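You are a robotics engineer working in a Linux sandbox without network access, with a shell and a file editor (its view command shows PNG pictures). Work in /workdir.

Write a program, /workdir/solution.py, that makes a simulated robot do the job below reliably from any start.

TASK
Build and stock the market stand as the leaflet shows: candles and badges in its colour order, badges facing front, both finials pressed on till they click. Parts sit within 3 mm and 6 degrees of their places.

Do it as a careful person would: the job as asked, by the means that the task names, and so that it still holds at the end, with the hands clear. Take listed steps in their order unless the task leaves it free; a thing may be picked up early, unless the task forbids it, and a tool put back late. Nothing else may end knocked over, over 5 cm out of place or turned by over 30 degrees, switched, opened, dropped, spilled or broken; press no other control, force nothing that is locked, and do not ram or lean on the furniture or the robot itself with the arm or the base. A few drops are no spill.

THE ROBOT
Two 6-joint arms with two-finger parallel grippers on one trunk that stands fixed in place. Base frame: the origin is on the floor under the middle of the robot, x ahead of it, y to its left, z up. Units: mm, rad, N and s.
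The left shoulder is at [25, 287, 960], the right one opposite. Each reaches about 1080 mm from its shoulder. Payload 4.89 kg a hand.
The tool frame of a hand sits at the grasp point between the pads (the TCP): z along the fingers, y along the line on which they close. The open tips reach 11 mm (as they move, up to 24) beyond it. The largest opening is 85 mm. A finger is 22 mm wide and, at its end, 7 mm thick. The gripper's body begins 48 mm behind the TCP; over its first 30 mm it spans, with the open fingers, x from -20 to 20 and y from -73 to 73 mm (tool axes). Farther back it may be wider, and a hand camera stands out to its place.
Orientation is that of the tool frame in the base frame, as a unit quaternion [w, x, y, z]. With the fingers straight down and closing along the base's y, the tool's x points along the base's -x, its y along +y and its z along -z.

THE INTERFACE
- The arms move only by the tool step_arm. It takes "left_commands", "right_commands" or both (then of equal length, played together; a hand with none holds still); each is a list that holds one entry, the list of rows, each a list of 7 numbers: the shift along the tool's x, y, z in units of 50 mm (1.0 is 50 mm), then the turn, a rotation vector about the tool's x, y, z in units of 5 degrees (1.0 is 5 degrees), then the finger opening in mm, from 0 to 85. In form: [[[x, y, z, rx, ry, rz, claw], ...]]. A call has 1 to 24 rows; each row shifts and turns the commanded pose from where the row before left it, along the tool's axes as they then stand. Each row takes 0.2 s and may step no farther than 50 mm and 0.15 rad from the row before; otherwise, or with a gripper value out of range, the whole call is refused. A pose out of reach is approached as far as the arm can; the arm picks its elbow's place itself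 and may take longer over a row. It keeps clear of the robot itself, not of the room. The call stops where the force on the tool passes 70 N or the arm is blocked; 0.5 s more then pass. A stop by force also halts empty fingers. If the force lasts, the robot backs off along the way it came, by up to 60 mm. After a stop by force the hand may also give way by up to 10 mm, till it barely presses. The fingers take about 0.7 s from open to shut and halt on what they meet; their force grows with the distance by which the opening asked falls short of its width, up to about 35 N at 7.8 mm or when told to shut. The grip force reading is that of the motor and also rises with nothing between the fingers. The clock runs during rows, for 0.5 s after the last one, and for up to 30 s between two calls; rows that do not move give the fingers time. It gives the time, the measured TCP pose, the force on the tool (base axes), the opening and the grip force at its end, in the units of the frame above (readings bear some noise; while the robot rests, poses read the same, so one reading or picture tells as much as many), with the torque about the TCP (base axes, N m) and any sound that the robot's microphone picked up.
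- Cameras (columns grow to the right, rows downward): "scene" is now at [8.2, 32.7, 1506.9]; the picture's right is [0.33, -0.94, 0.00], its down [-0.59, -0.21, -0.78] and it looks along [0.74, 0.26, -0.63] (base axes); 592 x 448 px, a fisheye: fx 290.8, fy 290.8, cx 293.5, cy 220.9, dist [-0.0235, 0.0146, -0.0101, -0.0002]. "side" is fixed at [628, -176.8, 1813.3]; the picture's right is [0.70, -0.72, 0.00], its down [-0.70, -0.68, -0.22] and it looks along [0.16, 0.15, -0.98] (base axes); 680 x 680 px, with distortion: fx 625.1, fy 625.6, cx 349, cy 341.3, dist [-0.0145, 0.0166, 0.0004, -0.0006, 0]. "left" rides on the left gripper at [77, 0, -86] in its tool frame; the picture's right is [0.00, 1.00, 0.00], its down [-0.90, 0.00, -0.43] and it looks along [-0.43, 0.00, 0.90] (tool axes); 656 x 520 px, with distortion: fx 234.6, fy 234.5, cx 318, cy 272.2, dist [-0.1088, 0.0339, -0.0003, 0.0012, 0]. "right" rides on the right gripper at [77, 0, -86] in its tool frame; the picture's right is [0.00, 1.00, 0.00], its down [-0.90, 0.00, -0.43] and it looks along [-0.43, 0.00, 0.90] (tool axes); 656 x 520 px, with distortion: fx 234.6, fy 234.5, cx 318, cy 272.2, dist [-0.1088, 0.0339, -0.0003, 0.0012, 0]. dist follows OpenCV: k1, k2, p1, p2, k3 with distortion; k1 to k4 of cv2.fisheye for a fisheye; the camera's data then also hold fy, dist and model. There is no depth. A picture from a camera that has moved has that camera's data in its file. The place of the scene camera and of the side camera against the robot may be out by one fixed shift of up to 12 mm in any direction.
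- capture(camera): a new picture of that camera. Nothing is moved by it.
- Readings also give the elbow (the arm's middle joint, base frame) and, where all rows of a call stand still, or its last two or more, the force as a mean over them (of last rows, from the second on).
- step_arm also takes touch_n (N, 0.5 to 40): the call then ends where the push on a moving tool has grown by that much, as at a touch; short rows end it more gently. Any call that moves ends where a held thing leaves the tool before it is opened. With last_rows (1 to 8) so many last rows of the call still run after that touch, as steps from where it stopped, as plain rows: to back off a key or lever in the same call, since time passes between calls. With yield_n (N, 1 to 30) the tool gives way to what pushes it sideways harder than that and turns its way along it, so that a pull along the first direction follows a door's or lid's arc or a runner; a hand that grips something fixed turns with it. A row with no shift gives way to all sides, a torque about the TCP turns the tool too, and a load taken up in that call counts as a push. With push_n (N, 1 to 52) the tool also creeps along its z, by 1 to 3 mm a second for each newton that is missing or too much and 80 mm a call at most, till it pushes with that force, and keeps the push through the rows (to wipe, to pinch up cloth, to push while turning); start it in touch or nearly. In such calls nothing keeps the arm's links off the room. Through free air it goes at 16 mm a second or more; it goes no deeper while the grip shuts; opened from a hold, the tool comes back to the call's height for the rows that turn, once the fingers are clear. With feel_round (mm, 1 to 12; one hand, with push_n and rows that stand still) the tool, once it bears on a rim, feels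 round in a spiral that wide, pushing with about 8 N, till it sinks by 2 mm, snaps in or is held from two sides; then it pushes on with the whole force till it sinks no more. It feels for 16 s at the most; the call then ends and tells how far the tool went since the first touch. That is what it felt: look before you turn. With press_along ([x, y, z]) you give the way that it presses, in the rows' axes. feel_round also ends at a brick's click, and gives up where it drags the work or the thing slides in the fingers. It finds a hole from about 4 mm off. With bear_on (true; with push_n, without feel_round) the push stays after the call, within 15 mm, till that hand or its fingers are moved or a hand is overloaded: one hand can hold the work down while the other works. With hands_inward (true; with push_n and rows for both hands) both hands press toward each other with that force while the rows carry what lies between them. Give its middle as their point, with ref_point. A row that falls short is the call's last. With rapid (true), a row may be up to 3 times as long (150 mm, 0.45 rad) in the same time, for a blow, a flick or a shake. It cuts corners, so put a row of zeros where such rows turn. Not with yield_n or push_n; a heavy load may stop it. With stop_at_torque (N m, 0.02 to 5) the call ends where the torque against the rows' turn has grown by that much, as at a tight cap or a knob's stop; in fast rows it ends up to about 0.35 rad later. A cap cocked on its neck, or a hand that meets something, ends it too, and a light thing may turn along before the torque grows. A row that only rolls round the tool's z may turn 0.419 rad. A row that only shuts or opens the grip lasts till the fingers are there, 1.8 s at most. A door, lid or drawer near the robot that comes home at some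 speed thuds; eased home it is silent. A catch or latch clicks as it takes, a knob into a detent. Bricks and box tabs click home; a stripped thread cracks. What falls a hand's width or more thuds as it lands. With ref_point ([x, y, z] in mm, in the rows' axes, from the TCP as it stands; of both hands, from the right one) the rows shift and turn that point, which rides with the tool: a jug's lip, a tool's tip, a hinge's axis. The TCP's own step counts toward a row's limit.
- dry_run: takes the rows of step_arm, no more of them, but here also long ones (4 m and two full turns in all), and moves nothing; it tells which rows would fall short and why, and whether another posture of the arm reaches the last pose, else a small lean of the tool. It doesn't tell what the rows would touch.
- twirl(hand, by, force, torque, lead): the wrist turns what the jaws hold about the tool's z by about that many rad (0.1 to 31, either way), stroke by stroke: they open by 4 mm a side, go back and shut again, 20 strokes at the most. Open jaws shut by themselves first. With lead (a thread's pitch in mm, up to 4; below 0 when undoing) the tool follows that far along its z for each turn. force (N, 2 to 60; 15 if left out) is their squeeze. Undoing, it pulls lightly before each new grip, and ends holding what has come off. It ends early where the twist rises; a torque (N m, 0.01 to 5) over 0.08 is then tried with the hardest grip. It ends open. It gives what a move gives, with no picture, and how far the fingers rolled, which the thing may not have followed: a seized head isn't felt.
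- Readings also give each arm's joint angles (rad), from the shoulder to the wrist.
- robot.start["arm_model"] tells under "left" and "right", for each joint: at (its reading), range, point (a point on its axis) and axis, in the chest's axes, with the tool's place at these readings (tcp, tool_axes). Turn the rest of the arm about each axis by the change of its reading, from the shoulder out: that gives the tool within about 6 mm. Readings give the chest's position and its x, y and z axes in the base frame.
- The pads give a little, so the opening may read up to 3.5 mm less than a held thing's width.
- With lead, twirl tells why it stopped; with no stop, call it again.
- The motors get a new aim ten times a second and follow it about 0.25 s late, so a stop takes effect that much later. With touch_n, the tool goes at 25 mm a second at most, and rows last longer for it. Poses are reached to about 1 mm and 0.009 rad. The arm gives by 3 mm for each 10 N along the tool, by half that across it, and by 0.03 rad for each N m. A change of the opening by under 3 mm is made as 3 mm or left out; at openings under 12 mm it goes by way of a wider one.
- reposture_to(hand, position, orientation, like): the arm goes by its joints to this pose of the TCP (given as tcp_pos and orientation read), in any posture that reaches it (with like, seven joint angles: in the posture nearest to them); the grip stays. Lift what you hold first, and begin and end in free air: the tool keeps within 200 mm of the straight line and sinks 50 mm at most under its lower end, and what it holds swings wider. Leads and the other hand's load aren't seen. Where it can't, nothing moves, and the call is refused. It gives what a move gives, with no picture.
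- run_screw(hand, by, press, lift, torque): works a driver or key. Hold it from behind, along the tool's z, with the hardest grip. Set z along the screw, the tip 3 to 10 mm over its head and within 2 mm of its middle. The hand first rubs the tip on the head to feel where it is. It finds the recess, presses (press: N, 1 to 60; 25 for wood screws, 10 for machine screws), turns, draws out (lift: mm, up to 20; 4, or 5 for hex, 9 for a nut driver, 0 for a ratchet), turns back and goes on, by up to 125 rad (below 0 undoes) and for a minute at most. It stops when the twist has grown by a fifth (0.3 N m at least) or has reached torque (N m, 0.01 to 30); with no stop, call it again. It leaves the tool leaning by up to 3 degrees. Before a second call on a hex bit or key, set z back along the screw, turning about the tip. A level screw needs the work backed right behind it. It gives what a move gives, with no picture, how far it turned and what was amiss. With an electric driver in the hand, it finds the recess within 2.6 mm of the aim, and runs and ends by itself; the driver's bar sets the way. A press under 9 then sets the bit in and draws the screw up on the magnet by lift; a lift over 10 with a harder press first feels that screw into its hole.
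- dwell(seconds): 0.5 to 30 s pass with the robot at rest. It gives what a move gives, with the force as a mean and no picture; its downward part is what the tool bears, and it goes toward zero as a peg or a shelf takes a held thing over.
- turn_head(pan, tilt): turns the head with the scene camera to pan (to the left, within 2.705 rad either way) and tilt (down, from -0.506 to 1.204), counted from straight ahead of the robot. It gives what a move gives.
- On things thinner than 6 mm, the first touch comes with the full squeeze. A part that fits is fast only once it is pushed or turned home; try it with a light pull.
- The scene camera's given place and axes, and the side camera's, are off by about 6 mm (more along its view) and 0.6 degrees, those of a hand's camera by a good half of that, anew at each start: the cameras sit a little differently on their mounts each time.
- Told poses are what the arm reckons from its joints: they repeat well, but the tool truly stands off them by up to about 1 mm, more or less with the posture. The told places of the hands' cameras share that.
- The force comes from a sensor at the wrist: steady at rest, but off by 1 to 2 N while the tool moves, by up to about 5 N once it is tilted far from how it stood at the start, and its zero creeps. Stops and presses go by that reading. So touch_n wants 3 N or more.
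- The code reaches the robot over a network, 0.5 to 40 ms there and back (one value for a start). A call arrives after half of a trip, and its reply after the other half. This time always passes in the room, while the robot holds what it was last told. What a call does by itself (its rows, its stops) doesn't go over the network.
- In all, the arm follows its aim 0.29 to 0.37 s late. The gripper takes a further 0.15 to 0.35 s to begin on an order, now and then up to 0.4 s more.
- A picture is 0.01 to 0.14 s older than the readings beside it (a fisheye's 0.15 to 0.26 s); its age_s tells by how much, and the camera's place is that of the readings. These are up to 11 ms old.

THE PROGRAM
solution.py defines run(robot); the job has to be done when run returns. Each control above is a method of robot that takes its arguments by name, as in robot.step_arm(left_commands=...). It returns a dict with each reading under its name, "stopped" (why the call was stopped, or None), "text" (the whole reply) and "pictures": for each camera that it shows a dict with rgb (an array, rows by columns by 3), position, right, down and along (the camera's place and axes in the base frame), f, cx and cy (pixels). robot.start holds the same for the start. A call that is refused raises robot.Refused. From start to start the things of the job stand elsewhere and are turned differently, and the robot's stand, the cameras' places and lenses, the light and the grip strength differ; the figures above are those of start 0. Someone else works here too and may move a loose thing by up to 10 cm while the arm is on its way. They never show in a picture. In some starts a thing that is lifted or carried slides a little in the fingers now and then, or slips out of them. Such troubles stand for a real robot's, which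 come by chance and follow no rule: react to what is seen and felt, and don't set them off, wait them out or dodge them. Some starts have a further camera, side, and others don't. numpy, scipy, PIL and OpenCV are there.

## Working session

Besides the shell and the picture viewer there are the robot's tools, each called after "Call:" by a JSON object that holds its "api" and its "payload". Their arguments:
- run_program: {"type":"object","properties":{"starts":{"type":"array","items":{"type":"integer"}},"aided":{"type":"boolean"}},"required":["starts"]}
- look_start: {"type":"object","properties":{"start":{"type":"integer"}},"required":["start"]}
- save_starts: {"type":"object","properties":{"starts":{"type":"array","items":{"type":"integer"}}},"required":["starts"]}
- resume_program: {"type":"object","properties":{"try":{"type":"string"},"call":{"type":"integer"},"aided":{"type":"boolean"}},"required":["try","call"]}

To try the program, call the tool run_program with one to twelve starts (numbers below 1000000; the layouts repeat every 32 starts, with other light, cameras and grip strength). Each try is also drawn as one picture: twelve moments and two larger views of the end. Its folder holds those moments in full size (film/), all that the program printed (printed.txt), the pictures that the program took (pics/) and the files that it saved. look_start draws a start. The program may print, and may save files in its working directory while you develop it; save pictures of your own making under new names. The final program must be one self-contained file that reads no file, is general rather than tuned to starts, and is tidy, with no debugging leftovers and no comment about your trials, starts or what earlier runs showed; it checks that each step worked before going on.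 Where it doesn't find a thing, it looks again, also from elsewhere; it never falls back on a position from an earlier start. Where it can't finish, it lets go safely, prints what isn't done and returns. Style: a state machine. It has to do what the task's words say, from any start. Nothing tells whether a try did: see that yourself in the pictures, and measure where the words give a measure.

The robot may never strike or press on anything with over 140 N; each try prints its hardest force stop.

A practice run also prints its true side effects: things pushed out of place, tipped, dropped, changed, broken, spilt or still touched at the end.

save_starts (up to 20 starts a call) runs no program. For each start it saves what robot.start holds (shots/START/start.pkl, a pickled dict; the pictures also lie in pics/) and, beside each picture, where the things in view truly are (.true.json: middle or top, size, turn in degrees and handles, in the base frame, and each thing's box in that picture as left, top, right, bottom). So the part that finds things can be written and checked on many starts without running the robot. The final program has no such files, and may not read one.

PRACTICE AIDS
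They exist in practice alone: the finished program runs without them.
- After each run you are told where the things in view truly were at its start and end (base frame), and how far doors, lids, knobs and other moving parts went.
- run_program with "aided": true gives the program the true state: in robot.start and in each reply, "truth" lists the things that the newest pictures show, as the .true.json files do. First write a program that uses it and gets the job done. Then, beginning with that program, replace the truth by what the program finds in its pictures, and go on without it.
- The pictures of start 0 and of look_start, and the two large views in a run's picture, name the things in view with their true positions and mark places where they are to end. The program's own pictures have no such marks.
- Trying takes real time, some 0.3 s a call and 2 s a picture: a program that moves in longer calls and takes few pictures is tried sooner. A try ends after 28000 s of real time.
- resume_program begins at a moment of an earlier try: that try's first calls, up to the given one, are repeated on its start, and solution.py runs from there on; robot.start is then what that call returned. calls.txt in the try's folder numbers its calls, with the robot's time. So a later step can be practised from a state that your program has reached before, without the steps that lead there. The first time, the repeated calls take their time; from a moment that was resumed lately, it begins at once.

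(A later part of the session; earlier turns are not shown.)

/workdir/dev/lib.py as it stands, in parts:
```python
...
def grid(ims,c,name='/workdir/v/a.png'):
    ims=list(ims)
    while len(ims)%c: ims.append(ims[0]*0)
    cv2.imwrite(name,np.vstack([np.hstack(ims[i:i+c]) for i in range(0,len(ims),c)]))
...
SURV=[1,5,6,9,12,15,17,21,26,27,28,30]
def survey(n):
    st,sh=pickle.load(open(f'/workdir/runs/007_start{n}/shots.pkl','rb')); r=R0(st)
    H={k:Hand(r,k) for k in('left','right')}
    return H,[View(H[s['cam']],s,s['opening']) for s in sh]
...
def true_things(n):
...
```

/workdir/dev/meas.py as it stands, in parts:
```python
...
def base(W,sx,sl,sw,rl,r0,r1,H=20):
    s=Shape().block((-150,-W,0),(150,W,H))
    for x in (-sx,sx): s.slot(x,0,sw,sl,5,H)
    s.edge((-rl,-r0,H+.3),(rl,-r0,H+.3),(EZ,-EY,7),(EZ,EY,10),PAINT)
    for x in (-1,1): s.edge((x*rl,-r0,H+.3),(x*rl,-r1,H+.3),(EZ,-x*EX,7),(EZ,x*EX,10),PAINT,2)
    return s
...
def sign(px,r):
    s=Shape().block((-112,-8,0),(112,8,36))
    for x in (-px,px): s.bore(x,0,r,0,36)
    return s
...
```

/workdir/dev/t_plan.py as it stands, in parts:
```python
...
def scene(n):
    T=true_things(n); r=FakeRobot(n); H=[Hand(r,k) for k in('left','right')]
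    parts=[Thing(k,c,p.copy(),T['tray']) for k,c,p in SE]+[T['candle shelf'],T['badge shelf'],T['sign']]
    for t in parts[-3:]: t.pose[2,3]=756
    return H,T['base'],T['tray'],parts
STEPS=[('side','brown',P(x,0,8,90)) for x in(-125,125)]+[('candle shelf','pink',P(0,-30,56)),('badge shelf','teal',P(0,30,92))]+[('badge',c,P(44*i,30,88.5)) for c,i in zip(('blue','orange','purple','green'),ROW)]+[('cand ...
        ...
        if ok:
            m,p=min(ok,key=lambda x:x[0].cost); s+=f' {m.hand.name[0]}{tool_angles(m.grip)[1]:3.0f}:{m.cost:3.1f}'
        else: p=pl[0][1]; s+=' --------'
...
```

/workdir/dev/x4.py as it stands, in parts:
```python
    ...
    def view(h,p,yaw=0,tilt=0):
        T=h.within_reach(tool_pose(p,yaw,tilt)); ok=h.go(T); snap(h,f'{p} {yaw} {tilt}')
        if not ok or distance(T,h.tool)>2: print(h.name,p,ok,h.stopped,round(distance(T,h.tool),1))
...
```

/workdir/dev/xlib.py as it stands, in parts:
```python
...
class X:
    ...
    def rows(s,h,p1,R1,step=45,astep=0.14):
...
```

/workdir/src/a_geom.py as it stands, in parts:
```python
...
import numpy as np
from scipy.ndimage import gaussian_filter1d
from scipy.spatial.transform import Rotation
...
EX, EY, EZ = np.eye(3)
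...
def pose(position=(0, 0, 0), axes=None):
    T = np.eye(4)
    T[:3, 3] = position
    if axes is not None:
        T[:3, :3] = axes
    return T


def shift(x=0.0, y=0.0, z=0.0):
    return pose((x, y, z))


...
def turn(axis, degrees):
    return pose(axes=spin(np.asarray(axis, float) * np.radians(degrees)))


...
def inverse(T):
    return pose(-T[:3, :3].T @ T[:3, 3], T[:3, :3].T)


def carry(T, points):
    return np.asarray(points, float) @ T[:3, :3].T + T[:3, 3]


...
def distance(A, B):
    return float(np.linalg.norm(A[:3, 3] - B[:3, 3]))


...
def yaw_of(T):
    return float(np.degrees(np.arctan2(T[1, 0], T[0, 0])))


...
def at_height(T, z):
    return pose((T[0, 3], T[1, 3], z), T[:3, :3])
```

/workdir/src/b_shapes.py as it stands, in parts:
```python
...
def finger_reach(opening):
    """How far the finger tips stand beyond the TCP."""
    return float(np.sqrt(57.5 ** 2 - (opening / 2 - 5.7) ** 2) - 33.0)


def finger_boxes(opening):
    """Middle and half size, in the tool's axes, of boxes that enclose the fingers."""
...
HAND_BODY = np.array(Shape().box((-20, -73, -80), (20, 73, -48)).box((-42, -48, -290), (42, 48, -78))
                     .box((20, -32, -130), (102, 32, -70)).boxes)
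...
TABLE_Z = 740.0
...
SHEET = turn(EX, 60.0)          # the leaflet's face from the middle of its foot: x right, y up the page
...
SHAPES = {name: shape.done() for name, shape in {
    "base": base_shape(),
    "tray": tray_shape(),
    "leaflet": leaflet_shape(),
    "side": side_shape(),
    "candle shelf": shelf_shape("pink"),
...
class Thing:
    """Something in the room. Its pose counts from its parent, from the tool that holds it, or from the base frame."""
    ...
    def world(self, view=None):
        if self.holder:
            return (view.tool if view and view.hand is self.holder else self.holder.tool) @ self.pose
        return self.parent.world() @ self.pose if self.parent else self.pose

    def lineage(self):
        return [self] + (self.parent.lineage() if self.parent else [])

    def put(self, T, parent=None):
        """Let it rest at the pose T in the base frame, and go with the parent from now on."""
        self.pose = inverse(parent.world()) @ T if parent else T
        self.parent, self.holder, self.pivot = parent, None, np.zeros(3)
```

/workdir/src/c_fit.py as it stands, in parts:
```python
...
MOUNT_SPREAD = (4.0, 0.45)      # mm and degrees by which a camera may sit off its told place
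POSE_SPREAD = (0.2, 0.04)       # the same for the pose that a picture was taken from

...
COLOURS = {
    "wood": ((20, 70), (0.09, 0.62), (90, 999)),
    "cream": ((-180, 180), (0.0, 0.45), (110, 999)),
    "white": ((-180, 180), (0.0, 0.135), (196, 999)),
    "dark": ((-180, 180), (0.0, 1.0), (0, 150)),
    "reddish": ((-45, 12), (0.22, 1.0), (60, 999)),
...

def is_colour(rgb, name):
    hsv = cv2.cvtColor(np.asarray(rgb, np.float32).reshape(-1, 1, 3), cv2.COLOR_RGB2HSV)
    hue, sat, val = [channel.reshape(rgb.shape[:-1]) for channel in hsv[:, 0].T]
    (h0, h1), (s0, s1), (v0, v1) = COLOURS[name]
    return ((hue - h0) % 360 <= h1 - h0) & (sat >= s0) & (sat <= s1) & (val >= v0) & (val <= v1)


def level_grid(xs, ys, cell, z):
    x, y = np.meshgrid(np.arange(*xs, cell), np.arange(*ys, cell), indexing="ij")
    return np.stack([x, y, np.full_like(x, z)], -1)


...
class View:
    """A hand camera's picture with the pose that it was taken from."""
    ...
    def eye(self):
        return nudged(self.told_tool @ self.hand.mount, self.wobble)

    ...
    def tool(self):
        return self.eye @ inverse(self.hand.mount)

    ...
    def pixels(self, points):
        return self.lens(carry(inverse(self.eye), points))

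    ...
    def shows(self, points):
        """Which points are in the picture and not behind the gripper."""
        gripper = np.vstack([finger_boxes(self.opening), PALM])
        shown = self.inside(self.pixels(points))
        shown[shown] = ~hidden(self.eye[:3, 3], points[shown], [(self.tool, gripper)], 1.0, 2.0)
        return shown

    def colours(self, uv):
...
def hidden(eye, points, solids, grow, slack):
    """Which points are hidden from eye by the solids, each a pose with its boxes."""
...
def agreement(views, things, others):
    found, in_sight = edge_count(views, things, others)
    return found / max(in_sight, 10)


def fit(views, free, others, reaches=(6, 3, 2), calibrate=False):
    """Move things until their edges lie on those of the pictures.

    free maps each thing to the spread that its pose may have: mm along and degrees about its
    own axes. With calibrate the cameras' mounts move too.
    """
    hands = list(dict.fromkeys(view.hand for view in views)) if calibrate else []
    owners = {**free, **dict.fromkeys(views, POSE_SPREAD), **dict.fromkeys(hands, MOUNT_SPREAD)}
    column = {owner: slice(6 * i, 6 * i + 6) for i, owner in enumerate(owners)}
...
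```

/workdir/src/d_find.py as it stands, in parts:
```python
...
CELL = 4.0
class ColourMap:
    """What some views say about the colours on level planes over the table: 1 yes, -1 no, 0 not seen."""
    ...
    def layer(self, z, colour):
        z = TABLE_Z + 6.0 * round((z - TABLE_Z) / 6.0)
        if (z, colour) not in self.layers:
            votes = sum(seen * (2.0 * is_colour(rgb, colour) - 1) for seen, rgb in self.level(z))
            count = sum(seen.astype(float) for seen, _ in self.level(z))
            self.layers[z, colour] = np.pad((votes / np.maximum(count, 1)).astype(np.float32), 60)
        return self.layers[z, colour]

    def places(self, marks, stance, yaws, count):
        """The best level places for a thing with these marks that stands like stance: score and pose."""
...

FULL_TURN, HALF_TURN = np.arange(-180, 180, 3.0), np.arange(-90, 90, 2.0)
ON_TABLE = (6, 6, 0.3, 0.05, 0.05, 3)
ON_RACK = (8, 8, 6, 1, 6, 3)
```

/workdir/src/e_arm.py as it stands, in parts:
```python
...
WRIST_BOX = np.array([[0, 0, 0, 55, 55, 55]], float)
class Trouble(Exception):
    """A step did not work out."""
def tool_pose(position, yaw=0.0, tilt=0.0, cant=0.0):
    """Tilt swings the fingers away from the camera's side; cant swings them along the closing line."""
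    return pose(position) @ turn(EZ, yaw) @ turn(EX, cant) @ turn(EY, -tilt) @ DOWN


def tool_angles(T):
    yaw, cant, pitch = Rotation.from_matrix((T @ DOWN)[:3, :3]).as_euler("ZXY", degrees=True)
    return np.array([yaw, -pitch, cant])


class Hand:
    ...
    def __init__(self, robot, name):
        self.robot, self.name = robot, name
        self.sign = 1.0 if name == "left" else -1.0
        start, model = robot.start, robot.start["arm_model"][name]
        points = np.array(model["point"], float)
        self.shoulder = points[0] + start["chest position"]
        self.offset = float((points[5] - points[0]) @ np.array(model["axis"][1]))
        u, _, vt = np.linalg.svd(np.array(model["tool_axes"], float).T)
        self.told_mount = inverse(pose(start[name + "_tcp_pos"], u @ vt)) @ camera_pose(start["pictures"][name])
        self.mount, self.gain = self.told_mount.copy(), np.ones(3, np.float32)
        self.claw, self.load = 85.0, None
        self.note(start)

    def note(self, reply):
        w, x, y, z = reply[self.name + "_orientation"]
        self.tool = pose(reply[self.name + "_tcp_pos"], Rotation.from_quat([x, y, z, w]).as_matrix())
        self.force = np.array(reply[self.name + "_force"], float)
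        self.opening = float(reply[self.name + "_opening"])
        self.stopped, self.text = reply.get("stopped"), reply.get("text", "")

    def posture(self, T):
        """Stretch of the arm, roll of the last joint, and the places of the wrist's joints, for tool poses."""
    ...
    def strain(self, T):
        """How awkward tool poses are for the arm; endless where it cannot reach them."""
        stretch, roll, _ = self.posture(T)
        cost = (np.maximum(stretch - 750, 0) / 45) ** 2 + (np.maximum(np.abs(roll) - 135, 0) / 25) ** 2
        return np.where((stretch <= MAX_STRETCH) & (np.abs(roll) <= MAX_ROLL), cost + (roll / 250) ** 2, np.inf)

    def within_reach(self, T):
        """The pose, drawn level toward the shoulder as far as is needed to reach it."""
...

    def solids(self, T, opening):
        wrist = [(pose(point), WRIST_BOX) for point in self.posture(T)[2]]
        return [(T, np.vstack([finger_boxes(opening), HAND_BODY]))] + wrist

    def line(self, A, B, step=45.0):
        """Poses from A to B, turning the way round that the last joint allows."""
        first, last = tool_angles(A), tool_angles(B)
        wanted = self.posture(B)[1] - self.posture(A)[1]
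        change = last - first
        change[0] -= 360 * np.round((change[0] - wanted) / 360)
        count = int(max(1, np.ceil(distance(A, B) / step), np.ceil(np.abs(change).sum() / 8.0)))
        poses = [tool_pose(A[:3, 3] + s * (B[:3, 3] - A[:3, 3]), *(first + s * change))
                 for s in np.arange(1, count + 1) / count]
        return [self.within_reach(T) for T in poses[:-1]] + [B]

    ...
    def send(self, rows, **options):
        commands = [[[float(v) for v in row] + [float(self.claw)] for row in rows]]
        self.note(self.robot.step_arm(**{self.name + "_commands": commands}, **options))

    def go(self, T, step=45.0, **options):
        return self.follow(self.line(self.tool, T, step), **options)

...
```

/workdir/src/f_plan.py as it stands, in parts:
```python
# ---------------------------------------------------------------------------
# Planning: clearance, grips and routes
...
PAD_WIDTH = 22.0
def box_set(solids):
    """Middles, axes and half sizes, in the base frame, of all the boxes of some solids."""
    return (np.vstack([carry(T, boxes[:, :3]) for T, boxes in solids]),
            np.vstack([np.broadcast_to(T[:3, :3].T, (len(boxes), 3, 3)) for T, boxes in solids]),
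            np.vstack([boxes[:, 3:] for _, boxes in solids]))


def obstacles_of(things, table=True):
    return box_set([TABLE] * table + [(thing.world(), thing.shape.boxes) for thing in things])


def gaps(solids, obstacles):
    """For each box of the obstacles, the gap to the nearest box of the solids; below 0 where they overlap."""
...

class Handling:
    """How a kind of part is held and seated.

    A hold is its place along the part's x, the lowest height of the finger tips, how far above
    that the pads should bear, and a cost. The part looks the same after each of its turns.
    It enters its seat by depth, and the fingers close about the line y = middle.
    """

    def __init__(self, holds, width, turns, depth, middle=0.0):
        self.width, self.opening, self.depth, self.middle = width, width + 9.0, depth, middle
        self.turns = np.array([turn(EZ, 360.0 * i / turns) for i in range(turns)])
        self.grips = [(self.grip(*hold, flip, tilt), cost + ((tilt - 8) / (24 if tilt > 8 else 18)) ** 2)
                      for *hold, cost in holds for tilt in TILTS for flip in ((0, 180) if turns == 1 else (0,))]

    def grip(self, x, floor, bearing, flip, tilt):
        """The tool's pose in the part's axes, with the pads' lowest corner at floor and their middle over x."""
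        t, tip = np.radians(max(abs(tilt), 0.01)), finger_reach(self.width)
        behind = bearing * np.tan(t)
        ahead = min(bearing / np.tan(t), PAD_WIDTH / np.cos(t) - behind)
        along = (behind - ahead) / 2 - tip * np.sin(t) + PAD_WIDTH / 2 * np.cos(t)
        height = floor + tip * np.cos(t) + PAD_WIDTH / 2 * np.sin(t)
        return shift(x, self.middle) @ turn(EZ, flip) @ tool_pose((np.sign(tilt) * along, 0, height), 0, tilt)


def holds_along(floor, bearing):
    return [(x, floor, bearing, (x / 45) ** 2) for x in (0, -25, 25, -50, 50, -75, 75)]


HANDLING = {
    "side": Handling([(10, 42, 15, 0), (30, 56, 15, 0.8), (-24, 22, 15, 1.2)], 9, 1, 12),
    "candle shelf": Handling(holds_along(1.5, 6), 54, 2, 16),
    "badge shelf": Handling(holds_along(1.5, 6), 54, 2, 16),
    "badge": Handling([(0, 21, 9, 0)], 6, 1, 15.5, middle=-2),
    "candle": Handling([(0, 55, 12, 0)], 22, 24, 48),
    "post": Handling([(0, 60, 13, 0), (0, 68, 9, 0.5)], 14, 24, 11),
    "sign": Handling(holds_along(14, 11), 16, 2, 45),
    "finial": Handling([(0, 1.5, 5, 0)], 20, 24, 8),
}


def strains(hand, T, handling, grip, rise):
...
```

View /workdir/v/a.png

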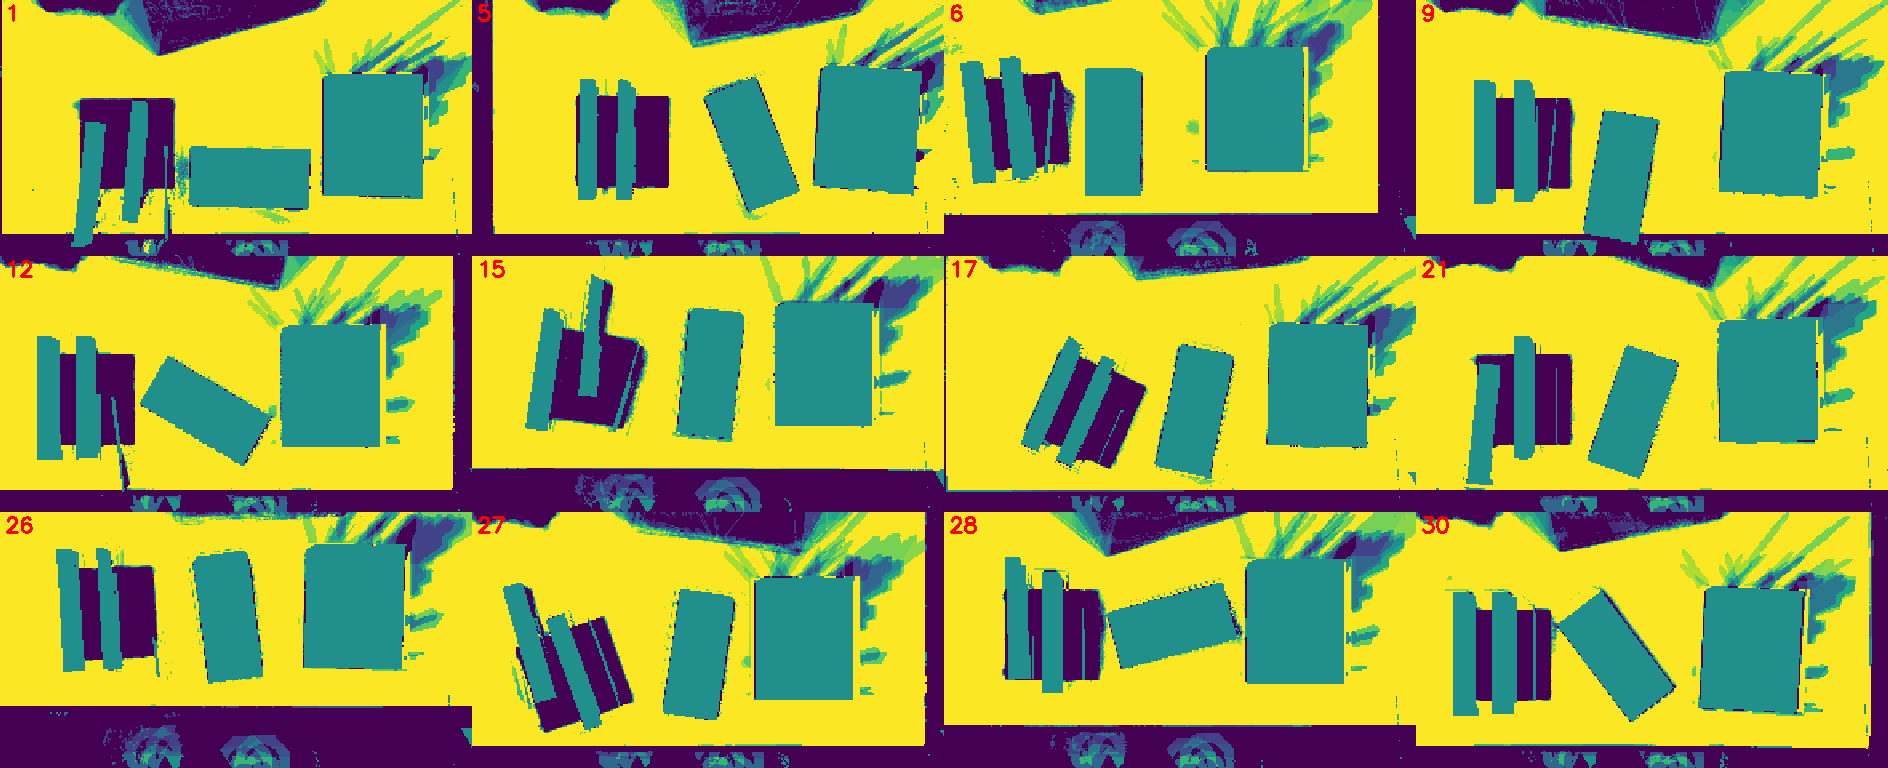

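```bash
cd /workdir; python - <<'E'
s=open('src/a_geom.py').read()
s=s.replace("from scipy.ndimage import gaussian_filter1d","from scipy.ndimage import distance_transform_edt, gaussian_filter1d")
open('src/a_geom.py','w').write(s)

s=open('src/c_fit.py').read()
s=s.replace('''    "dark":''','''    "grey": ((-180, 180), (0.0, 0.11), (50, 215)),
    "dark":''')
s=s.replace('''def is_colour(rgb, name):
    hsv = cv2.cvtColor(np.asarray(rgb, np.float32).reshape(-1, 1, 3), cv2.COLOR_RGB2HSV)
    hue, sat, val = [channel.reshape(rgb.shape[:-1]) for channel in hsv[:, 0].T]
''','''def hsv_of(rgb):
    hsv = cv2.cvtColor(np.asarray(rgb, np.float32).reshape(-1, 1, 3), cv2.COLOR_RGB2HSV)
    return [channel.reshape(rgb.shape[:-1]) for channel in hsv[:, 0].T]


def is_colour(rgb, name):
    hue, sat, val = hsv_of(rgb)
''')
s=s.replace('''def level_grid(''','''def likeness(rgb, name):
    """From 0 to 1: how near colours are to the named one's hue, and how strong."""
    hue, sat, _ = hsv_of(rgb)
    off = (hue - np.mean(COLOURS[name][0]) + 180) % 360 - 180
    return np.exp(-(off / 24) ** 2) * np.clip((sat - 0.1) / 0.4, 0, 1)


def level_grid(''')
open('src/c_fit.py','w').write(s)

s=open('src/d_find.py').read()
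s=s.replace('''

FULL_TURN, HALF_TURN''','''
    def room_around(self, thing):
        """A function that tells how far points lie inside the free table top, were the thing not there."""
        points = level_grid(*self.area, CELL, TABLE_Z)
        own = (np.abs(carry(inverse(thing.world()), points)[..., :2]) < thing.shape.boxes[0, 3:5] + 6).all(-1)
        free = cv2.medianBlur(np.uint8(own | (self.layer(TABLE_Z, "grey")[60:-60, 60:-60] > 0)), 3)
        room = CELL * (distance_transform_edt(free) - distance_transform_edt(1 - free))

        def room_at(spots):
            cells = np.round((spots[..., :2] - points[0, 0, :2]) / CELL).astype(int)
            return room[tuple(np.moveaxis(np.clip(cells, 0, np.array(room.shape) - 1), -1, 0))]
        return room_at


def best_order(table, colours):
    """The likeliest order of the colours and its lead over the next, from a table [guess, place, colour]."""
    scores = {order: np.sqrt(table[:, range(len(order)), order]).mean(1).max()
              for order in itertools.permutations(range(len(colours)))}
    first, second = sorted(scores, key=scores.get, reverse=True)[:2]
    return [colours[i] for i in first], scores[first] - scores[second]


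def read_row(view, leaflet, spots, colours):
    """The order in which the leaflet shows the colours at its spots, and how sure that is."""
    guesses, patch = level_grid((-9, 9.1), (-5, 5.1), 1.0, 0.0), level_grid((-2, 2.1), (-2, 2.1), 2.0, 0.0)
    points = guesses.reshape(-1, 1, 1, 3) + np.array(spots)[:, None] + patch.reshape(-1, 3)
    points = carry(leaflet.world() @ SHEET, points)
    rgb, shown = view.colours(view.pixels(points)), view.shows(points)
    return best_order(np.stack([(likeness(rgb, name) * shown).mean(2) for name in colours], 2), colours)


FULL_TURN, HALF_TURN''')
open('src/d_find.py','w').write(s)
E
cat > dev/t_read.py <<'E'
exec(open('/workdir/dev/lib.py').read())
ims=[]
CS=[(x,31,0) for x in(58,85,112,139)]; BS=[(-119,62,0),(-107,61,0),(-95,60,0),(-83,59,0)]
for n in SURV:
    H,V=survey(n); T=true_things(n); B=T['base']
    fit([V[i] for i in(0,2,3,4,5)],{B:ON_TABLE},[B],(12,8,4,2,2),calibrate=True)
    vs=[V[1],V[6]]
    pl=ColourMap(vs).places(SHAPES['leaflet'].marks,shift(z=740),np.arange(-140,-40,3.),2)
    L=Thing('leaflet','cream',pl[0][1]); p0=L.pose.copy()
    fit(vs,{L:(8,8,.3,.3,.05,4)},[L],(14,8,4,2))
    print(n,L.pose[:2,3],round(yaw_of(L.pose),1),round(agreement(vs,[L],[L]),2),read_row(V[6],L,CS,('red','yellow','green','purple')),read_row(V[6],L,BS,('orange','green','blue','purple')))
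    X,Y=np.meshgrid(np.arange(-170,170,.5),np.arange(110,0,-.5)); p=carry(L.pose@SHEET,np.stack([X,Y,X*0],-1))
    im=np.clip(V[6].colours(V[6].pixels(p)),0,255)[:,:,::-1].astype(np.uint8).copy()
    for x,y,_ in CS+BS: cv2.circle(im,((x+170)*2,(110-y)*2),2,(255,255,255),-1)
    ims.append(im)
grid(ims,3)
E
python dev/t_read.py
```

```text
1 [1086.92   27.68] -76.1 0.68 (['yellow', 'purple', 'green', 'red'], np.float64(0.2380059387522374)) (['blue', 'orange', 'purple', 'green'], np.float64(0.14957521041836813))
5 [1080.92 -138.3 ] -78.2 0.97 (['yellow', 'purple', 'green', 'red'], np.float64(0.22202260844479094)) (['blue', 'orange', 'purple', 'green'], np.float64(0.15108622558988527))
6 [1166.32  186.28] -78.8 0.95 (['yellow', 'purple', 'green', 'red'], np.float64(0.2133540616699977)) (['blue', 'orange', 'purple', 'green'], np.float64(0.03668220164988162))
9 [1079.82  100.14] -99.0 0.92 (['yellow', 'purple', 'green', 'red'], np.float64(0.28702497148519335)) (['blue', 'orange', 'purple', 'green'], np.float64(0.12412780451142058))
12 [1107.    133.09] -100.2 0.96 (['yellow', 'purple', 'green', 'red'], np.float64(0.3474103307536731)) (['blue', 'orange', 'purple', 'green'], np.float64(0.07544301887346916))
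15 [1183.8    33.58] -82.1 0.95 (['yellow', 'purple', 'green', 'red'], np.float64(0.06415012101154521)) (['blue', 'orange', 'purple', 'green'], np.float64(0.05484284645521792))
17 [1122.51  -68.9 ] -83.5 0.99 (['yellow', 'purple', 'green', 'red'], np.float64(0.23413507944468714)) (['blue', 'orange', 'purple', 'green'], np.float64(0.04830387412005993))
21 [1132.09   85.27] -106.6 0.92 (['yellow', 'purple', 'green', 'red'], np.float64(0.2523425692637392)) (['blue', 'orange', 'purple', 'green'], np.float64(0.04264044833280167))
26 [1140.85  -31.06] -87.0 0.94 (['yellow', 'purple', 'green', 'red'], np.float64(0.18194154328338036)) (['blue', 'orange', 'purple', 'green'], np.float64(0.10336964383811958))
27 [1081.13    8.29] -97.6 0.94 (['yellow', 'purple', 'green', 'red'], np.float64(0.29826125783857405)) (['blue', 'orange', 'purple', 'green'], np.float64(0.06092833429828681))
28 [1119.33   15.02] -75.0 0.64 (['yellow', 'purple', 'green', 'red'], np.float64(0.24940860465409787)) (['blue', 'orange', 'purple', 'green'], np.float64(0.15693362660757254))
30 [1107.79   53.72] -78.8 0.85 (['yellow', 'purple', 'green', 'red'], np.float64(0.208593281704616)) (['blue', 'orange', 'purple', 'green'], np.float64(0.06113303597499653))
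```

View /workdir/v/a.png

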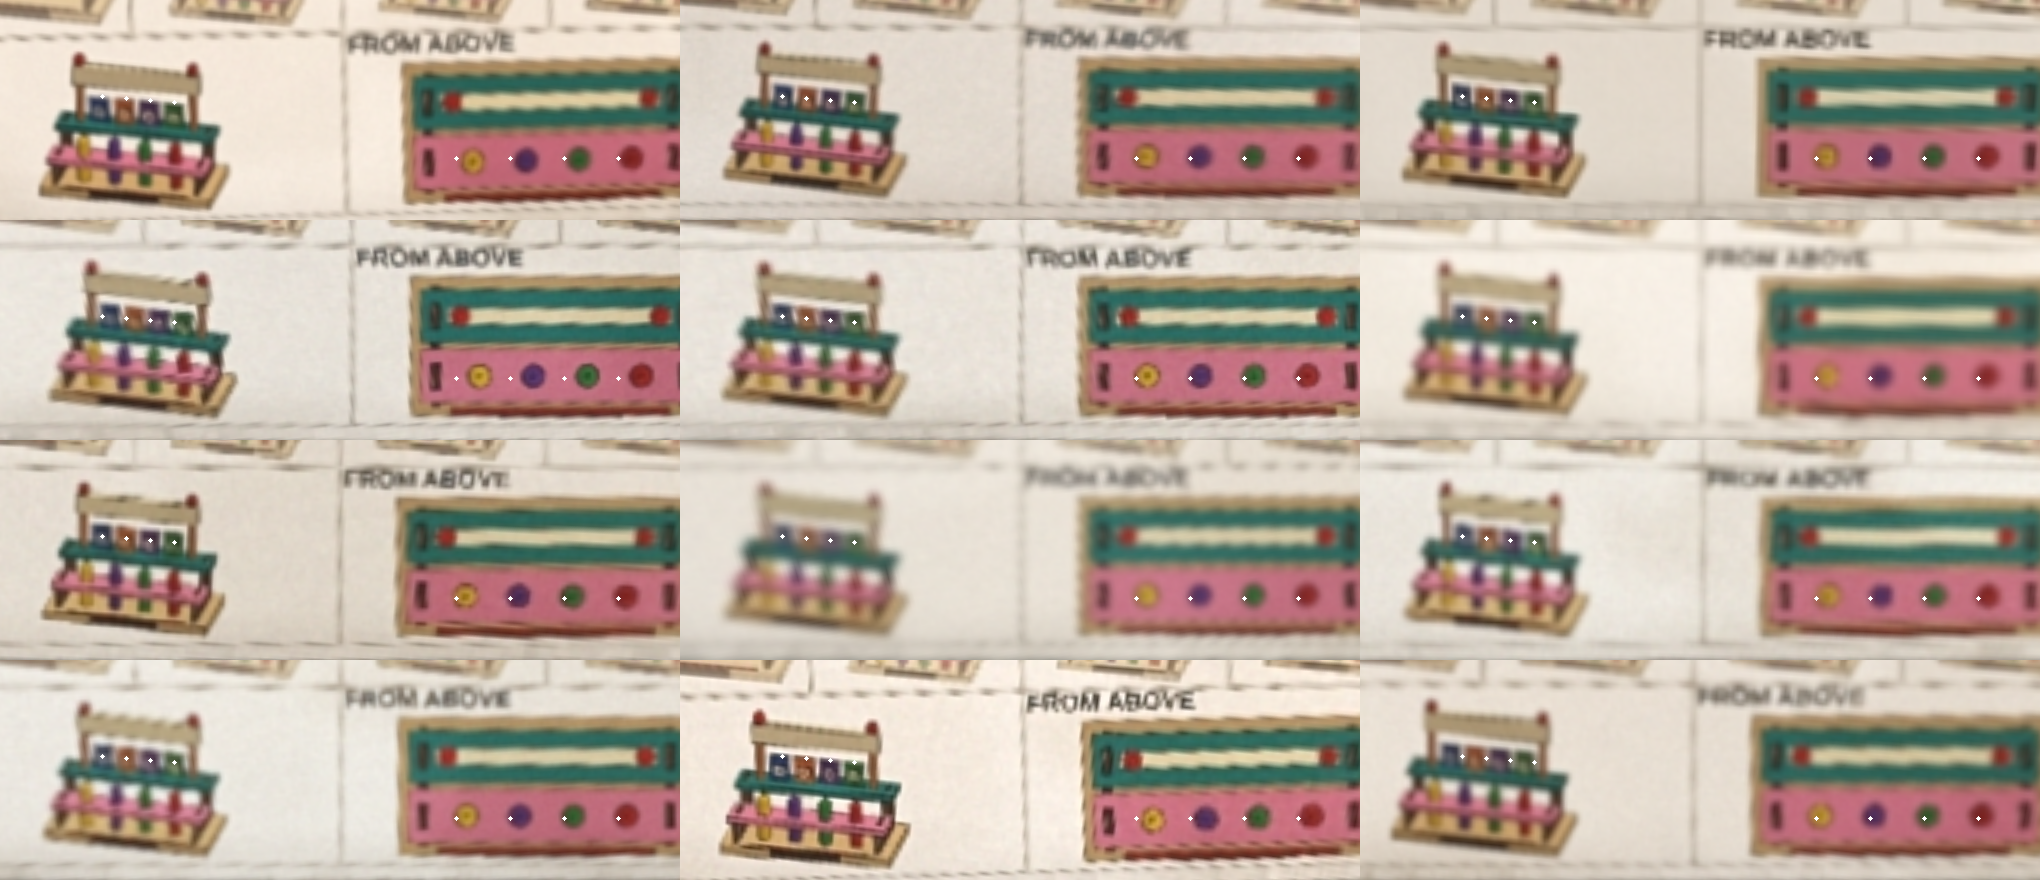

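```bash
cd /workdir; python - <<'E'
s=open('src/d_find.py').read()
old=s[s.index("def read_row"):s.index("FULL_TURN, HALF_TURN")]
new='''def read_row(view, leaflet, spots, colours):
    """The order in which the leaflet shows the colours at its spots, and how sure that is."""
    guesses, patch = level_grid((-7, 7.1), (-5, 5.1), 1.0, 0.0), level_grid((-2, 2.1), (-2, 2.1), 2.0, 0.0)
    points = guesses.reshape(-1, 1, 1, 3) + np.array(spots)[:, None] + patch.reshape(-1, 3)
    points = carry(leaflet.world() @ SHEET, points)
    around = carry(leaflet.world() @ SHEET, level_grid((-45, 5), (15, 85), 5.0, 0.0).reshape(-1, 3))
    rgb = view.colours(view.pixels(points)) / np.median(view.colours(view.pixels(around)), 0)
    return best_order(np.stack([(likeness(rgb, name) * view.shows(points)).mean(2) for name in colours], 2), colours)


'''
s=s.replace(old,new); open('src/d_find.py','w').write(s)
s=open('src/c_fit.py').read()
s=s.replace("np.clip((sat - 0.1) / 0.4, 0, 1)","np.clip((sat - 0.05) / 0.3, 0, 1)")
open('src/c_fit.py','w').write(s)
E
sed -i 's/(58,85,112,139)/(63.5,90,117,144)/; s/(-119,62,0),(-107,61,0),(-95,60,0),(-83,59,0)/(-119,60,0),(-107,59,0),(-95,58,0),(-83,57,0)/' dev/t_read.py; python dev/t_read.py | sed 's/np.float64//g'
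```

```text
1 [1086.92   27.68] -76.1 0.68 (['yellow', 'purple', 'green', 'red'], (0.30748391032149436)) (['blue', 'orange', 'purple', 'green'], (0.34674104602906886))Traceback (most recent call last):
  File "/workdir/dev/t_read.py", line 14, in <module>
    for x,y,_ in CS+BS: cv2.circle(im,((x+170)*2,(110-y)*2),2,(255,255,255),-1)
                        ~~~~~~~~~~^^^^^^^^^^^^^^^^^^^^^^^^^^^^^^^^^^^^^^^^^^^^^
cv2.error: OpenCV(4.12.0) :-1: error: (-5:Bad argument) in function 'circle'
> Overload resolution failed:
>  - Can't parse 'center'. Sequence item with index 0 has a wrong type
>  - Can't parse 'center'. Sequence item with index 0 has a wrong type
```

```bash
cd /workdir; sed -i 's/((x+170)\*2,(110-y)\*2)/(int((x+170)*2),(110-y)*2)/' dev/t_read.py; python dev/t_read.py | sed 's/np.float64//g'
```

```text
1 [1086.92   27.68] -76.1 0.68 (['yellow', 'purple', 'green', 'red'], (0.30748391032149436)) (['blue', 'orange', 'purple', 'green'], (0.34674104602906886))
5 [1080.92 -138.3 ] -78.2 0.97 (['yellow', 'purple', 'green', 'red'], (0.2893608055444631)) (['blue', 'orange', 'purple', 'green'], (0.3103599049492783))
6 [1166.32  186.28] -78.8 0.95 (['yellow', 'purple', 'green', 'red'], (0.2969170305943669)) (['blue', 'orange', 'purple', 'green'], (0.24053277608994117))
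9 [1079.82  100.14] -99.0 0.92 (['yellow', 'purple', 'green', 'red'], (0.4095621030134693)) (['blue', 'orange', 'purple', 'green'], (0.19723591953733322))
12 [1107.    133.09] -100.2 0.96 (['yellow', 'purple', 'green', 'red'], (0.3858149739323312)) (['blue', 'orange', 'purple', 'green'], (0.19630026044423143))
15 [1183.8    33.58] -82.1 0.95 (['yellow', 'purple', 'green', 'red'], (0.08591002937070047)) (['blue', 'orange', 'purple', 'green'], (0.17870953018921742))
17 [1122.51  -68.9 ] -83.5 0.99 (['yellow', 'purple', 'green', 'red'], (0.30151042707869935)) (['blue', 'orange', 'purple', 'green'], (0.2145849587437798))
21 [1132.09   85.27] -106.6 0.92 (['yellow', 'purple', 'green', 'red'], (0.3229389378701226)) (['blue', 'orange', 'purple', 'green'], (0.16931055086626545))
26 [1140.85  -31.06] -87.0 0.94 (['yellow', 'purple', 'green', 'red'], (0.21905152739817113)) (['blue', 'orange', 'purple', 'green'], (0.2425906077228111))
27 [1081.13    8.29] -97.6 0.94 (['yellow', 'purple', 'green', 'red'], (0.3171629413164635)) (['blue', 'orange', 'purple', 'green'], (0.16543033464550572))
28 [1119.33   15.02] -75.0 0.64 (['yellow', 'purple', 'green', 'red'], (0.3179261538052969)) (['blue', 'orange', 'purple', 'green'], (0.34155786249923026))
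30 [1107.79   53.72] -78.8 0.85 (['yellow', 'purple', 'green', 'red'], (0.2688251967197508)) (['blue', 'orange', 'purple', 'green'], (0.16584599101806197))
```

```bash
cd /workdir; python - <<'E'
s=open('src/e_arm.py').read()
s=s.replace('''        self.claw, self.load = 85.0, None
''','''        self.claw, self.load, self.skew = 85.0, None, np.eye(4)
''')
s=s.replace('''Rotation.from_quat([x, y, z, w]).as_matrix())
''','''Rotation.from_quat([x, y, z, w]).as_matrix()) @ self.skew
''')
old=s[s.index("    def solids(self"):s.index("    def line(self")]
new='''    def solids(self, T, opening):
        wrist = [(pose(point), WRIST_BOX) for point in self.posture(T)[2]]
        return [(T, np.vstack([finger_boxes(opening), HAND_BODY]))] + wrist

'''
s=s.replace(old,new)
old=s[s.index("    def grip(self"):]
new='''    def rise(self, height, step=45.0, **options):
        return self.go(self.within_reach(shift(z=height) @ self.tool), step, **options)

    def press(self, force, **options):
        """Push straight down."""
        self.send(np.zeros((3, 6)), push_n=force, press_along=[float(v) for v in -self.tool[2, :3]], **options)

    def grip(self, opening):
        self.claw = opening
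        self.send(np.zeros((1, 6)))

    def look(self):
        return View(self, self.robot.capture(camera=self.name)["pictures"][self.name], self.opening)

    def trust(self, view):
        """Take the tool to be where a fitted view, just taken, has it."""
        self.skew = inverse(view.told_tool) @ view.tool
        self.tool = view.tool


'''
s=s.replace(old,new)
open('src/e_arm.py','w').write(s)

s=open('src/c_fit.py').read()
s=s.replace("POSE_SPREAD = (0.2, 0.04)       #","POSE_SPREAD = (0.5, 0.1)        #")
s=s.replace('''def fit(views''','''def presence(views, thing, others):
    """The share of a thing's body, as far as the views show it, that has its colour."""
    boxes = thing.shape.cores
    spots = np.array(list(itertools.product((-0.7, -0.25, 0.25, 0.7), repeat=3)))
    body = (boxes[:, None, :3] + spots * boxes[:, None, 3:]).reshape(-1, 3)
    shares = np.repeat(boxes[:, 3:].prod(1) / boxes[:, 3:].prod(1).sum(), len(spots)) / len(spots)
    coloured = in_sight = 0.0
    for view in views:
        points = carry(thing.world(view), body)
        solids = [(other.world(view), other.shape.boxes) for other in others if other is not thing]
        seen = view.shows(points) & ~hidden(view.eye[:3, 3], points, solids, 0.0, 1.0)
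        in_sight += shares[seen].sum()
        coloured += shares[seen & is_colour(view.colours(view.pixels(points)), thing.colour)].sum()
    return coloured / max(in_sight, 0.1)


def fit(views''')
open('src/c_fit.py','w').write(s)

s=open('src/f_plan.py').read()
s=s[:s.index("class Handling:")]+'''class Handling:
    """How a kind of part is held and seated.

    A hold is a pose in the part's axes, at the lowest height of the finger tips, with the height
    over it where the pads should bear, and a cost. The part looks the same after each of its
    turns. It enters its seat by depth, and the hand is clear of it once it has risen by clear.
    """

    def __init__(self, holds, width, turns, depth, clear, slack=9.0):
        self.width, self.opening, self.depth, self.clear = width, width + slack, depth, clear
        self.turns = np.array([turn(EZ, 360.0 * i / turns) for i in range(turns)])
        self.grips = [(hold @ turn(EZ, flip) @ self.grip(bearing, tilt),
                       cost + ((tilt - 8) / (24 if tilt > 8 else 18)) ** 2)
                      for hold, bearing, cost in holds for tilt in TILTS for flip in ((0, 180) if turns == 1 else (0,))]

    def grip(self, bearing, tilt):
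        """The tool's pose over a hold, with the pads' lowest corner level with it and their middle over it."""
        t, tip = np.radians(max(abs(tilt), 0.01)), finger_reach(self.width)
        behind = bearing * np.tan(t)
        ahead = min(bearing / np.tan(t), PAD_WIDTH / np.cos(t) - behind)
        along = (behind - ahead) / 2 - tip * np.sin(t) + PAD_WIDTH / 2 * np.cos(t)
        return tool_pose((np.sign(tilt) * along, 0, tip * np.cos(t) + PAD_WIDTH / 2 * np.sin(t)), 0, tilt)

    def strains(self, hand, T, grip):
        """The tool's poses for a grip on each turn of a part at T, and their strain there and on the way up."""
        tools = T @ self.turns @ grip
        return tools, np.maximum(hand.strain(tools), hand.strain(shift(z=self.clear) @ tools))


def holds_along(floor, bearing):
    return [(shift(x, 0, floor), bearing, (x / 45) ** 2) for x in (0, -25, 25, -50, 50, -75, 75)]


HANDLING = {
    "base": Handling([(shift(x, 0, 15.5) @ turn(EZ, 90), 2.5, 0) for x in (-140, 140)], 20, 1, 0, 25, slack=3.0),
    "side": Handling([(shift(10, 0, 42), 15, 0), (shift(30, 0, 56), 15, 0.8), (shift(-24, 0, 22), 15, 1.2)],
                     9, 1, 12, 66),
    "candle shelf": Handling(holds_along(1.5, 6), 54, 2, 16, 35),
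    "badge shelf": Handling(holds_along(1.5, 6), 54, 2, 16, 35),
    "badge": Handling([(shift(0, -2, 21), 9, 0)], 6, 1, 15.5, 45),
    "candle": Handling([(shift(z=55), 12, 0)], 22, 24, 48, 60),
    "post": Handling([(shift(z=60), 13, 0), (shift(z=68), 9, 0.5)], 14, 24, 11, 72),
    "sign": Handling(holds_along(14, 11), 16, 2, 45, 58),
    "finial": Handling([(shift(z=1.5), 5, 0)], 20, 24, 8, 30),
}


def crowding(hand, tool, opening, obstacles):
    """A cost for what stands near the hand at a pose; endless where it would touch."""
    gap = gaps(hand.solids(tool, opening), obstacles)
    return ((np.maximum(8 - gap, 0) / 5) ** 2).sum() if gap.min() > 0.5 else np.inf


def roomiest(hand, tools, costs, opening, obstacles):
    """The cost and the index of the best of some tool poses, with their crowding counted in."""
    best = (np.inf, 0)
    for i in np.argsort(costs):
        if costs[i] >= best[0]:
            break
        best = min(best, (costs[i] + crowding(hand, tools[i], opening, obstacles), i))
    return best


def fits_round(part, grip):
    return gaps([(grip, HAND_BODY)], box_set([(np.eye(4), part.shape.boxes)])).min() > 3


class Plan:
    """Which hand takes a part with which grip, and with which of its turns it takes and seats it."""

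    def __init__(self, cost, part, hand, grip, pick_turn=np.eye(4), seat_turn=np.eye(4)):
        self.cost, self.part, self.hand, self.grip = cost, part, hand, grip
        self.pick_turn, self.seat_turn, self.handling = pick_turn, seat_turn, HANDLING[part.kind]


def plan_move(part, seat, hands, things):
    """The best plan that brings a part to the pose seat, or None."""
    handling, options, best = HANDLING[part.kind], [], None
    for hand, (grip, cost) in itertools.product(hands, handling.grips):
        pick, place = handling.strains(hand, part.world(), grip), handling.strains(hand, seat, grip)
        options.append((cost + pick[1].min() + place[1].min(), cost, hand, grip, pick, place))
    obstacles = obstacles_of([thing for thing in things if thing is not part])
    for least, cost, hand, grip, pick, place in sorted(options, key=lambda option: option[0]):
        if least >= (best.cost if best else np.inf):
            break
        (cost_a, a), (cost_b, b) = [roomiest(hand, *end, handling.opening, obstacles) for end in (pick, place)]
        if cost + cost_a + cost_b < (best.cost if best else np.inf) and fits_round(part, grip):
            best = Plan(cost + cost_a + cost_b, part, hand, grip, handling.turns[a], handling.turns[b])
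    return best


def effort(bases, demands, hands):
    """For each of some poses of the base, what it costs to bring the demanded parts to their places on it."""
    total = np.zeros(len(bases))
    for part, place in demands:
        handling, least = HANDLING[part.kind], np.full(len(bases), 30.0)
        for hand, (grip, cost) in itertools.product(hands, handling.grips):
            cost = cost + handling.strains(hand, part.world(), grip)[1].min()
            if np.isfinite(cost):
                least = np.minimum(least, cost + handling.strains(hand, (bases @ place)[:, None], grip)[1].min(1))
        total += least
    return total


def slide_path(A, B):
    """Poses of a thing that slides on the table from A to B."""
    change = (yaw_of(B) - yaw_of(A) + 180) % 360 - 180
    steps = np.linspace(0, 1, 2 + int(distance(A, B) / 10 + abs(change) / 3))
    return np.array([pose(s * (B[:3, 3] - A[:3, 3])) @ A @ turn(EZ, s * change) for s in steps])


def plan_slide(base, demands, hands, things, room_at):
    """A plan and a goal for drawing the base to where the work is easiest; None where it is best left."""
    here, handling = base.world(), HANDLING["base"]
    rim = np.c_[base.shape.rows[:, :3], np.ones(len(base.shape.rows))][::3]

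    def room(poses):
        return room_at((poses @ rim.T).transpose(0, 2, 1)).min(1)

    moves = np.array(list(itertools.product(range(-240, 41, 20), range(-140, 141, 20), range(-80, 81, 10))), float)
    goals = np.array([shift(x, y) @ here @ turn(EZ, yaw) for x, y, yaw in moves])
    moves, goals = moves[room(goals) > 6], goals[room(goals) > 6]
    costs = (effort(goals, demands, hands) + np.maximum(20 - room(goals), 0) / 15
             + 2.0 + np.hypot(*moves[:, :2].T) / 120 + np.abs(moves[:, 2]) / 40)
    obstacles = obstacles_of([thing for thing in things if base not in thing.lineage()])
    best, least = None, effort(here[None], demands, hands)[0]
    for i in np.argsort(costs):
        if costs[i] >= least:
            break
        path = slide_path(here, goals[i])
        squeeze = (np.maximum(4 - room(path).min(), 0) / 8) ** 2
        for hand, (grip, cost) in itertools.product(hands, handling.grips):
            cost += costs[i] + squeeze + handling.strains(hand, path[:, None], grip)[1].max()
            if cost < least and fits_round(base, grip):
                cost += max(crowding(hand, T @ grip, handling.opening, obstacles) for T in path[::2])
                if cost < least:
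                    best, least = (Plan(cost, base, hand, grip), goals[i]), cost
    return best


def route(hand, goal, things):
    """Poses up, across and down to the goal, as low as keeps the hand and its load well clear."""
    obstacles = obstacles_of([thing for thing in things if thing is not hand.load])

    def clear(T):
        load = [(T @ hand.load.pose, hand.load.shape.boxes)] if hand.load else []
        return gaps(hand.solids(T, max(hand.opening, hand.claw)) + load, obstacles).min() > 16

    for z in np.arange(max(hand.tool[2, 3], goal[2, 3]), 1200, 15):
        up, over = hand.within_reach(at_height(hand.tool, z)), hand.within_reach(at_height(goal, z))
        if all(clear(T) for T in [over, up] + hand.line(up, over, 15)):
            return up, over, goal
    raise Trouble("there is no free way for the hand")


'''
open('src/f_plan.py','w').write(s)
E
cat > dev/t_slide.py <<'E'
__name__='x'
exec(open('/workdir/dev/t_plan.py').read())
ims=[]
for n in SURV:
    HH,V=survey(n); H,B,Tr,parts=scene(n); H=list(HH.values()); things=[B,Tr]+parts
    fit([V[i] for i in(0,2,3,4,5)],{B:ON_TABLE},things,(12,8,4,2,2),calibrate=True)
    fit([V[i] for i in(7,9,10,11)],{B:ON_TABLE},things,(12,8,4,2,2),calibrate=True)
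    t0=time.time(); cm=ColourMap(V,things); room=cm.room_around(B); t1=time.time()
    dem=[([p for p in parts if (p.kind,p.colour)==STEPS[i][:2]][0],STEPS[i][2]) for i in(0,1,4,7,15,16)]
    r=plan_slide(B,dem,H,things,room); s=f'{n:2d} ({B.pose[0,3]:.0f},{B.pose[1,3]:4.0f},{yaw_of(B.pose):4.0f}) {t1-t0:.1f} {time.time()-t1:.1f} '
    l=cm.layer(740,'grey')[60:-60,60:-60]
    im=cv2.applyColorMap(((l+1)*127).astype(np.uint8),cv2.COLORMAP_VIRIDIS)
    if r:
        m,g=r; B.pose=g; s+=f'-> ({g[0,3]:.0f},{g[1,3]:4.0f},{yaw_of(g):4.0f}) {m.hand.name[0]} {m.grip[0,3]:.0f} {tool_angles(m.grip)[1]:.0f} {m.cost:.1f}'
        c=carry(g,[(-150,-70,0),(150,-70,0),(150,70,0),(-150,70,0)]); cv2.polylines(im,[np.int32(np.c_[(c[:,1]+640)/4,(c[:,0]-520)/4])],True,(0,0,255))
    im=cv2.resize(im[::-1,::-1][30:,20:-20],None,fx=1.6,fy=1.6,interpolation=cv2.INTER_NEAREST); cv2.putText(im,str(n),(5,20),0,.7,(0,0,255),2); ims.append(im)
    print(s); s='    '; left=list(parts)
    for k,c,S in STEPS:
        pl=[(plan_move(p,B.pose@S,H,things),p) for p in left if p.kind==k and p.colour==c]
        ok=[x for x in pl if x[0]]
        if ok:
            m,p=min(ok,key=lambda x:x[0].cost); s+=f' {m.hand.name[0]}{tool_angles(m.grip)[1]:3.0f}:{m.cost:3.1f}'
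        else: p=pl[0][1]; s+=' --------'
        left.remove(p); p.put(B.pose@S,B)
    print(s)
grid(ims,4)
E
python dev/t_slide.py
```

```text
 1 (716,  -5,  88) 2.5 0.3 
     r 16:2.7 r  0:0.8 l  8:0.1 l  8:0.1 r  8:1.0 r  8:1.1 r  8:1.1 r  8:1.1 r  8:0.0 r  8:0.0 r  8:0.0 r  8:0.0 r  8:0.1 r 16:0.1 l 24:0.8 r  8:1.6 r  8:1.6
 5 (799, -80,-159) 2.3 0.4 -> (759,-120,-159) l 140 8 4.2
     r 16:1.7 r  8:0.1 l  8:0.0 l 24:0.6 r  8:0.9 r  8:0.9 r  8:0.9 r  8:0.9 r  8:0.1 r  8:0.1 r  8:0.1 r  8:0.1 r 16:0.1 r 16:0.1 r 24:0.5 r  8:1.6 r  8:1.5
 6 (826, 195,  -0) 2.3 0.4 -> (806, 135, -30) r -140 8 6.9
     r 24:0.6 r 16:3.0 l  8:0.0 l  8:0.0 l  8:0.9 l 24:4.2 l  0:1.2 l 16:2.9 r  8:0.0 r 16:0.1 r 16:0.2 r 24:0.5 r 32:1.0 r 40:1.9 l  8:0.0 r 24:2.5 l 32:3.3
 9 (721, 107, 170) 2.2 0.3 
     -------- r  8:0.3 l  8:0.0 l  0:0.7 r  8:0.9 r  8:0.9 r  8:0.9 r  8:0.9 r 16:0.7 r  8:0.2 r  8:0.0 r  8:0.0 r 16:0.1 r 16:0.1 l  8:0.0 r 24:2.0 r  8:1.6
12 (772, 106,-121) 2.2 0.4 -> (692,  86, -91) l -140 8 4.2
     r 24:0.6 r  8:0.0 l  8:0.1 l  0:0.8 l  8:0.9 r  8:0.9 r  8:0.9 r  8:0.9 r  8:0.0 r  8:0.0 r  8:0.0 r  8:0.0 r 16:0.2 r 16:0.4 l  8:0.1 r 24:2.1 r  8:1.6
15 (859,  21, 174) 2.3 0.4 -> (759,  41,-106) l 140 8 7.7
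     r 24:1.3 r 16:0.1 l  8:0.1 l  8:0.1 r 16:1.1 r  8:1.0 r  8:0.9 r  8:0.9 r  8:0.1 r  8:0.0 r  8:0.0 r  8:0.0 r 24:0.5 r 24:0.7 l 16:0.6 r 24:2.5 r  8:1.6
17 (771,  -7, -12) 2.4 0.3 
     r 24:0.6 r 24:0.8 l  8:0.0 l  8:0.0 r  8:0.9 r  0:1.2 r  0:1.5 r  8:2.6 r  8:0.0 r  8:0.1 r  8:0.1 r  8:0.1 r 16:0.1 r 24:0.4 l  8:0.0 r  8:1.6 r 24:2.3
21 (769,  76, -19) 2.2 0.3 
     r 24:0.6 r 24:1.0 l  8:0.0 l  8:0.0 r  8:0.9 r  0:2.1 l  0:1.8 r 24:3.7 r  8:0.0 r  8:0.0 r  8:0.0 r 16:0.2 r 16:0.1 r 24:0.7 l  8:0.0 r  8:1.6 r 32:3.0
26 (889,  48,-173) 2.2 0.3 -> (769,  28, -93) l 140 8 7.6
     r 24:0.6 r 16:0.3 l  8:0.1 l  8:0.1 r 16:1.3 r 16:1.1 r  8:0.9 r  8:1.0 r  8:0.0 r  8:0.0 r  8:0.0 r  8:0.0 r 32:1.1 r 32:1.3 l 16:0.6 r 24:2.6 r 16:1.7
27 (800,  53, 172) 2.2 0.4 -> (740,  13, 172) r 140 8 6.5
     r  0:3.3 r  8:0.3 l 16:0.6 l  8:0.1 r  8:0.9 r  8:0.9 r  8:0.9 r  8:0.9 r 16:0.2 r  8:0.1 r  8:0.1 r  8:0.1 r 16:0.2 r 24:0.4 l  8:0.0 r 16:1.7 r  8:1.6
28 (871,  47, 105) 2.1 0.4 -> (731,  27,  85) l 140 8 10.7
     r 16:2.1 r  8:3.8 l  8:0.1 l  8:0.1 r  8:1.0 r  8:1.1 r  8:1.1 r  0:1.3 r  8:0.0 r  8:0.0 r  8:0.0 r  8:0.1 r 24:0.5 r 24:0.7 l  8:0.1 r  8:1.6 r 16:1.7
30 (798, 119,  37) 2.2 0.6 -> (758,  79, -33) r -140 8 5.4
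     r 24:0.6 r 16:0.2 l  8:0.0 l  8:0.0 l  8:0.8 r  0:2.2 l  0:1.2 l 16:2.7 r  8:0.0 r  8:0.0 r  8:0.0 r  8:0.0 r 16:0.1 r 24:0.4 l  8:0.0 r 16:2.0 l 32:2.8
```

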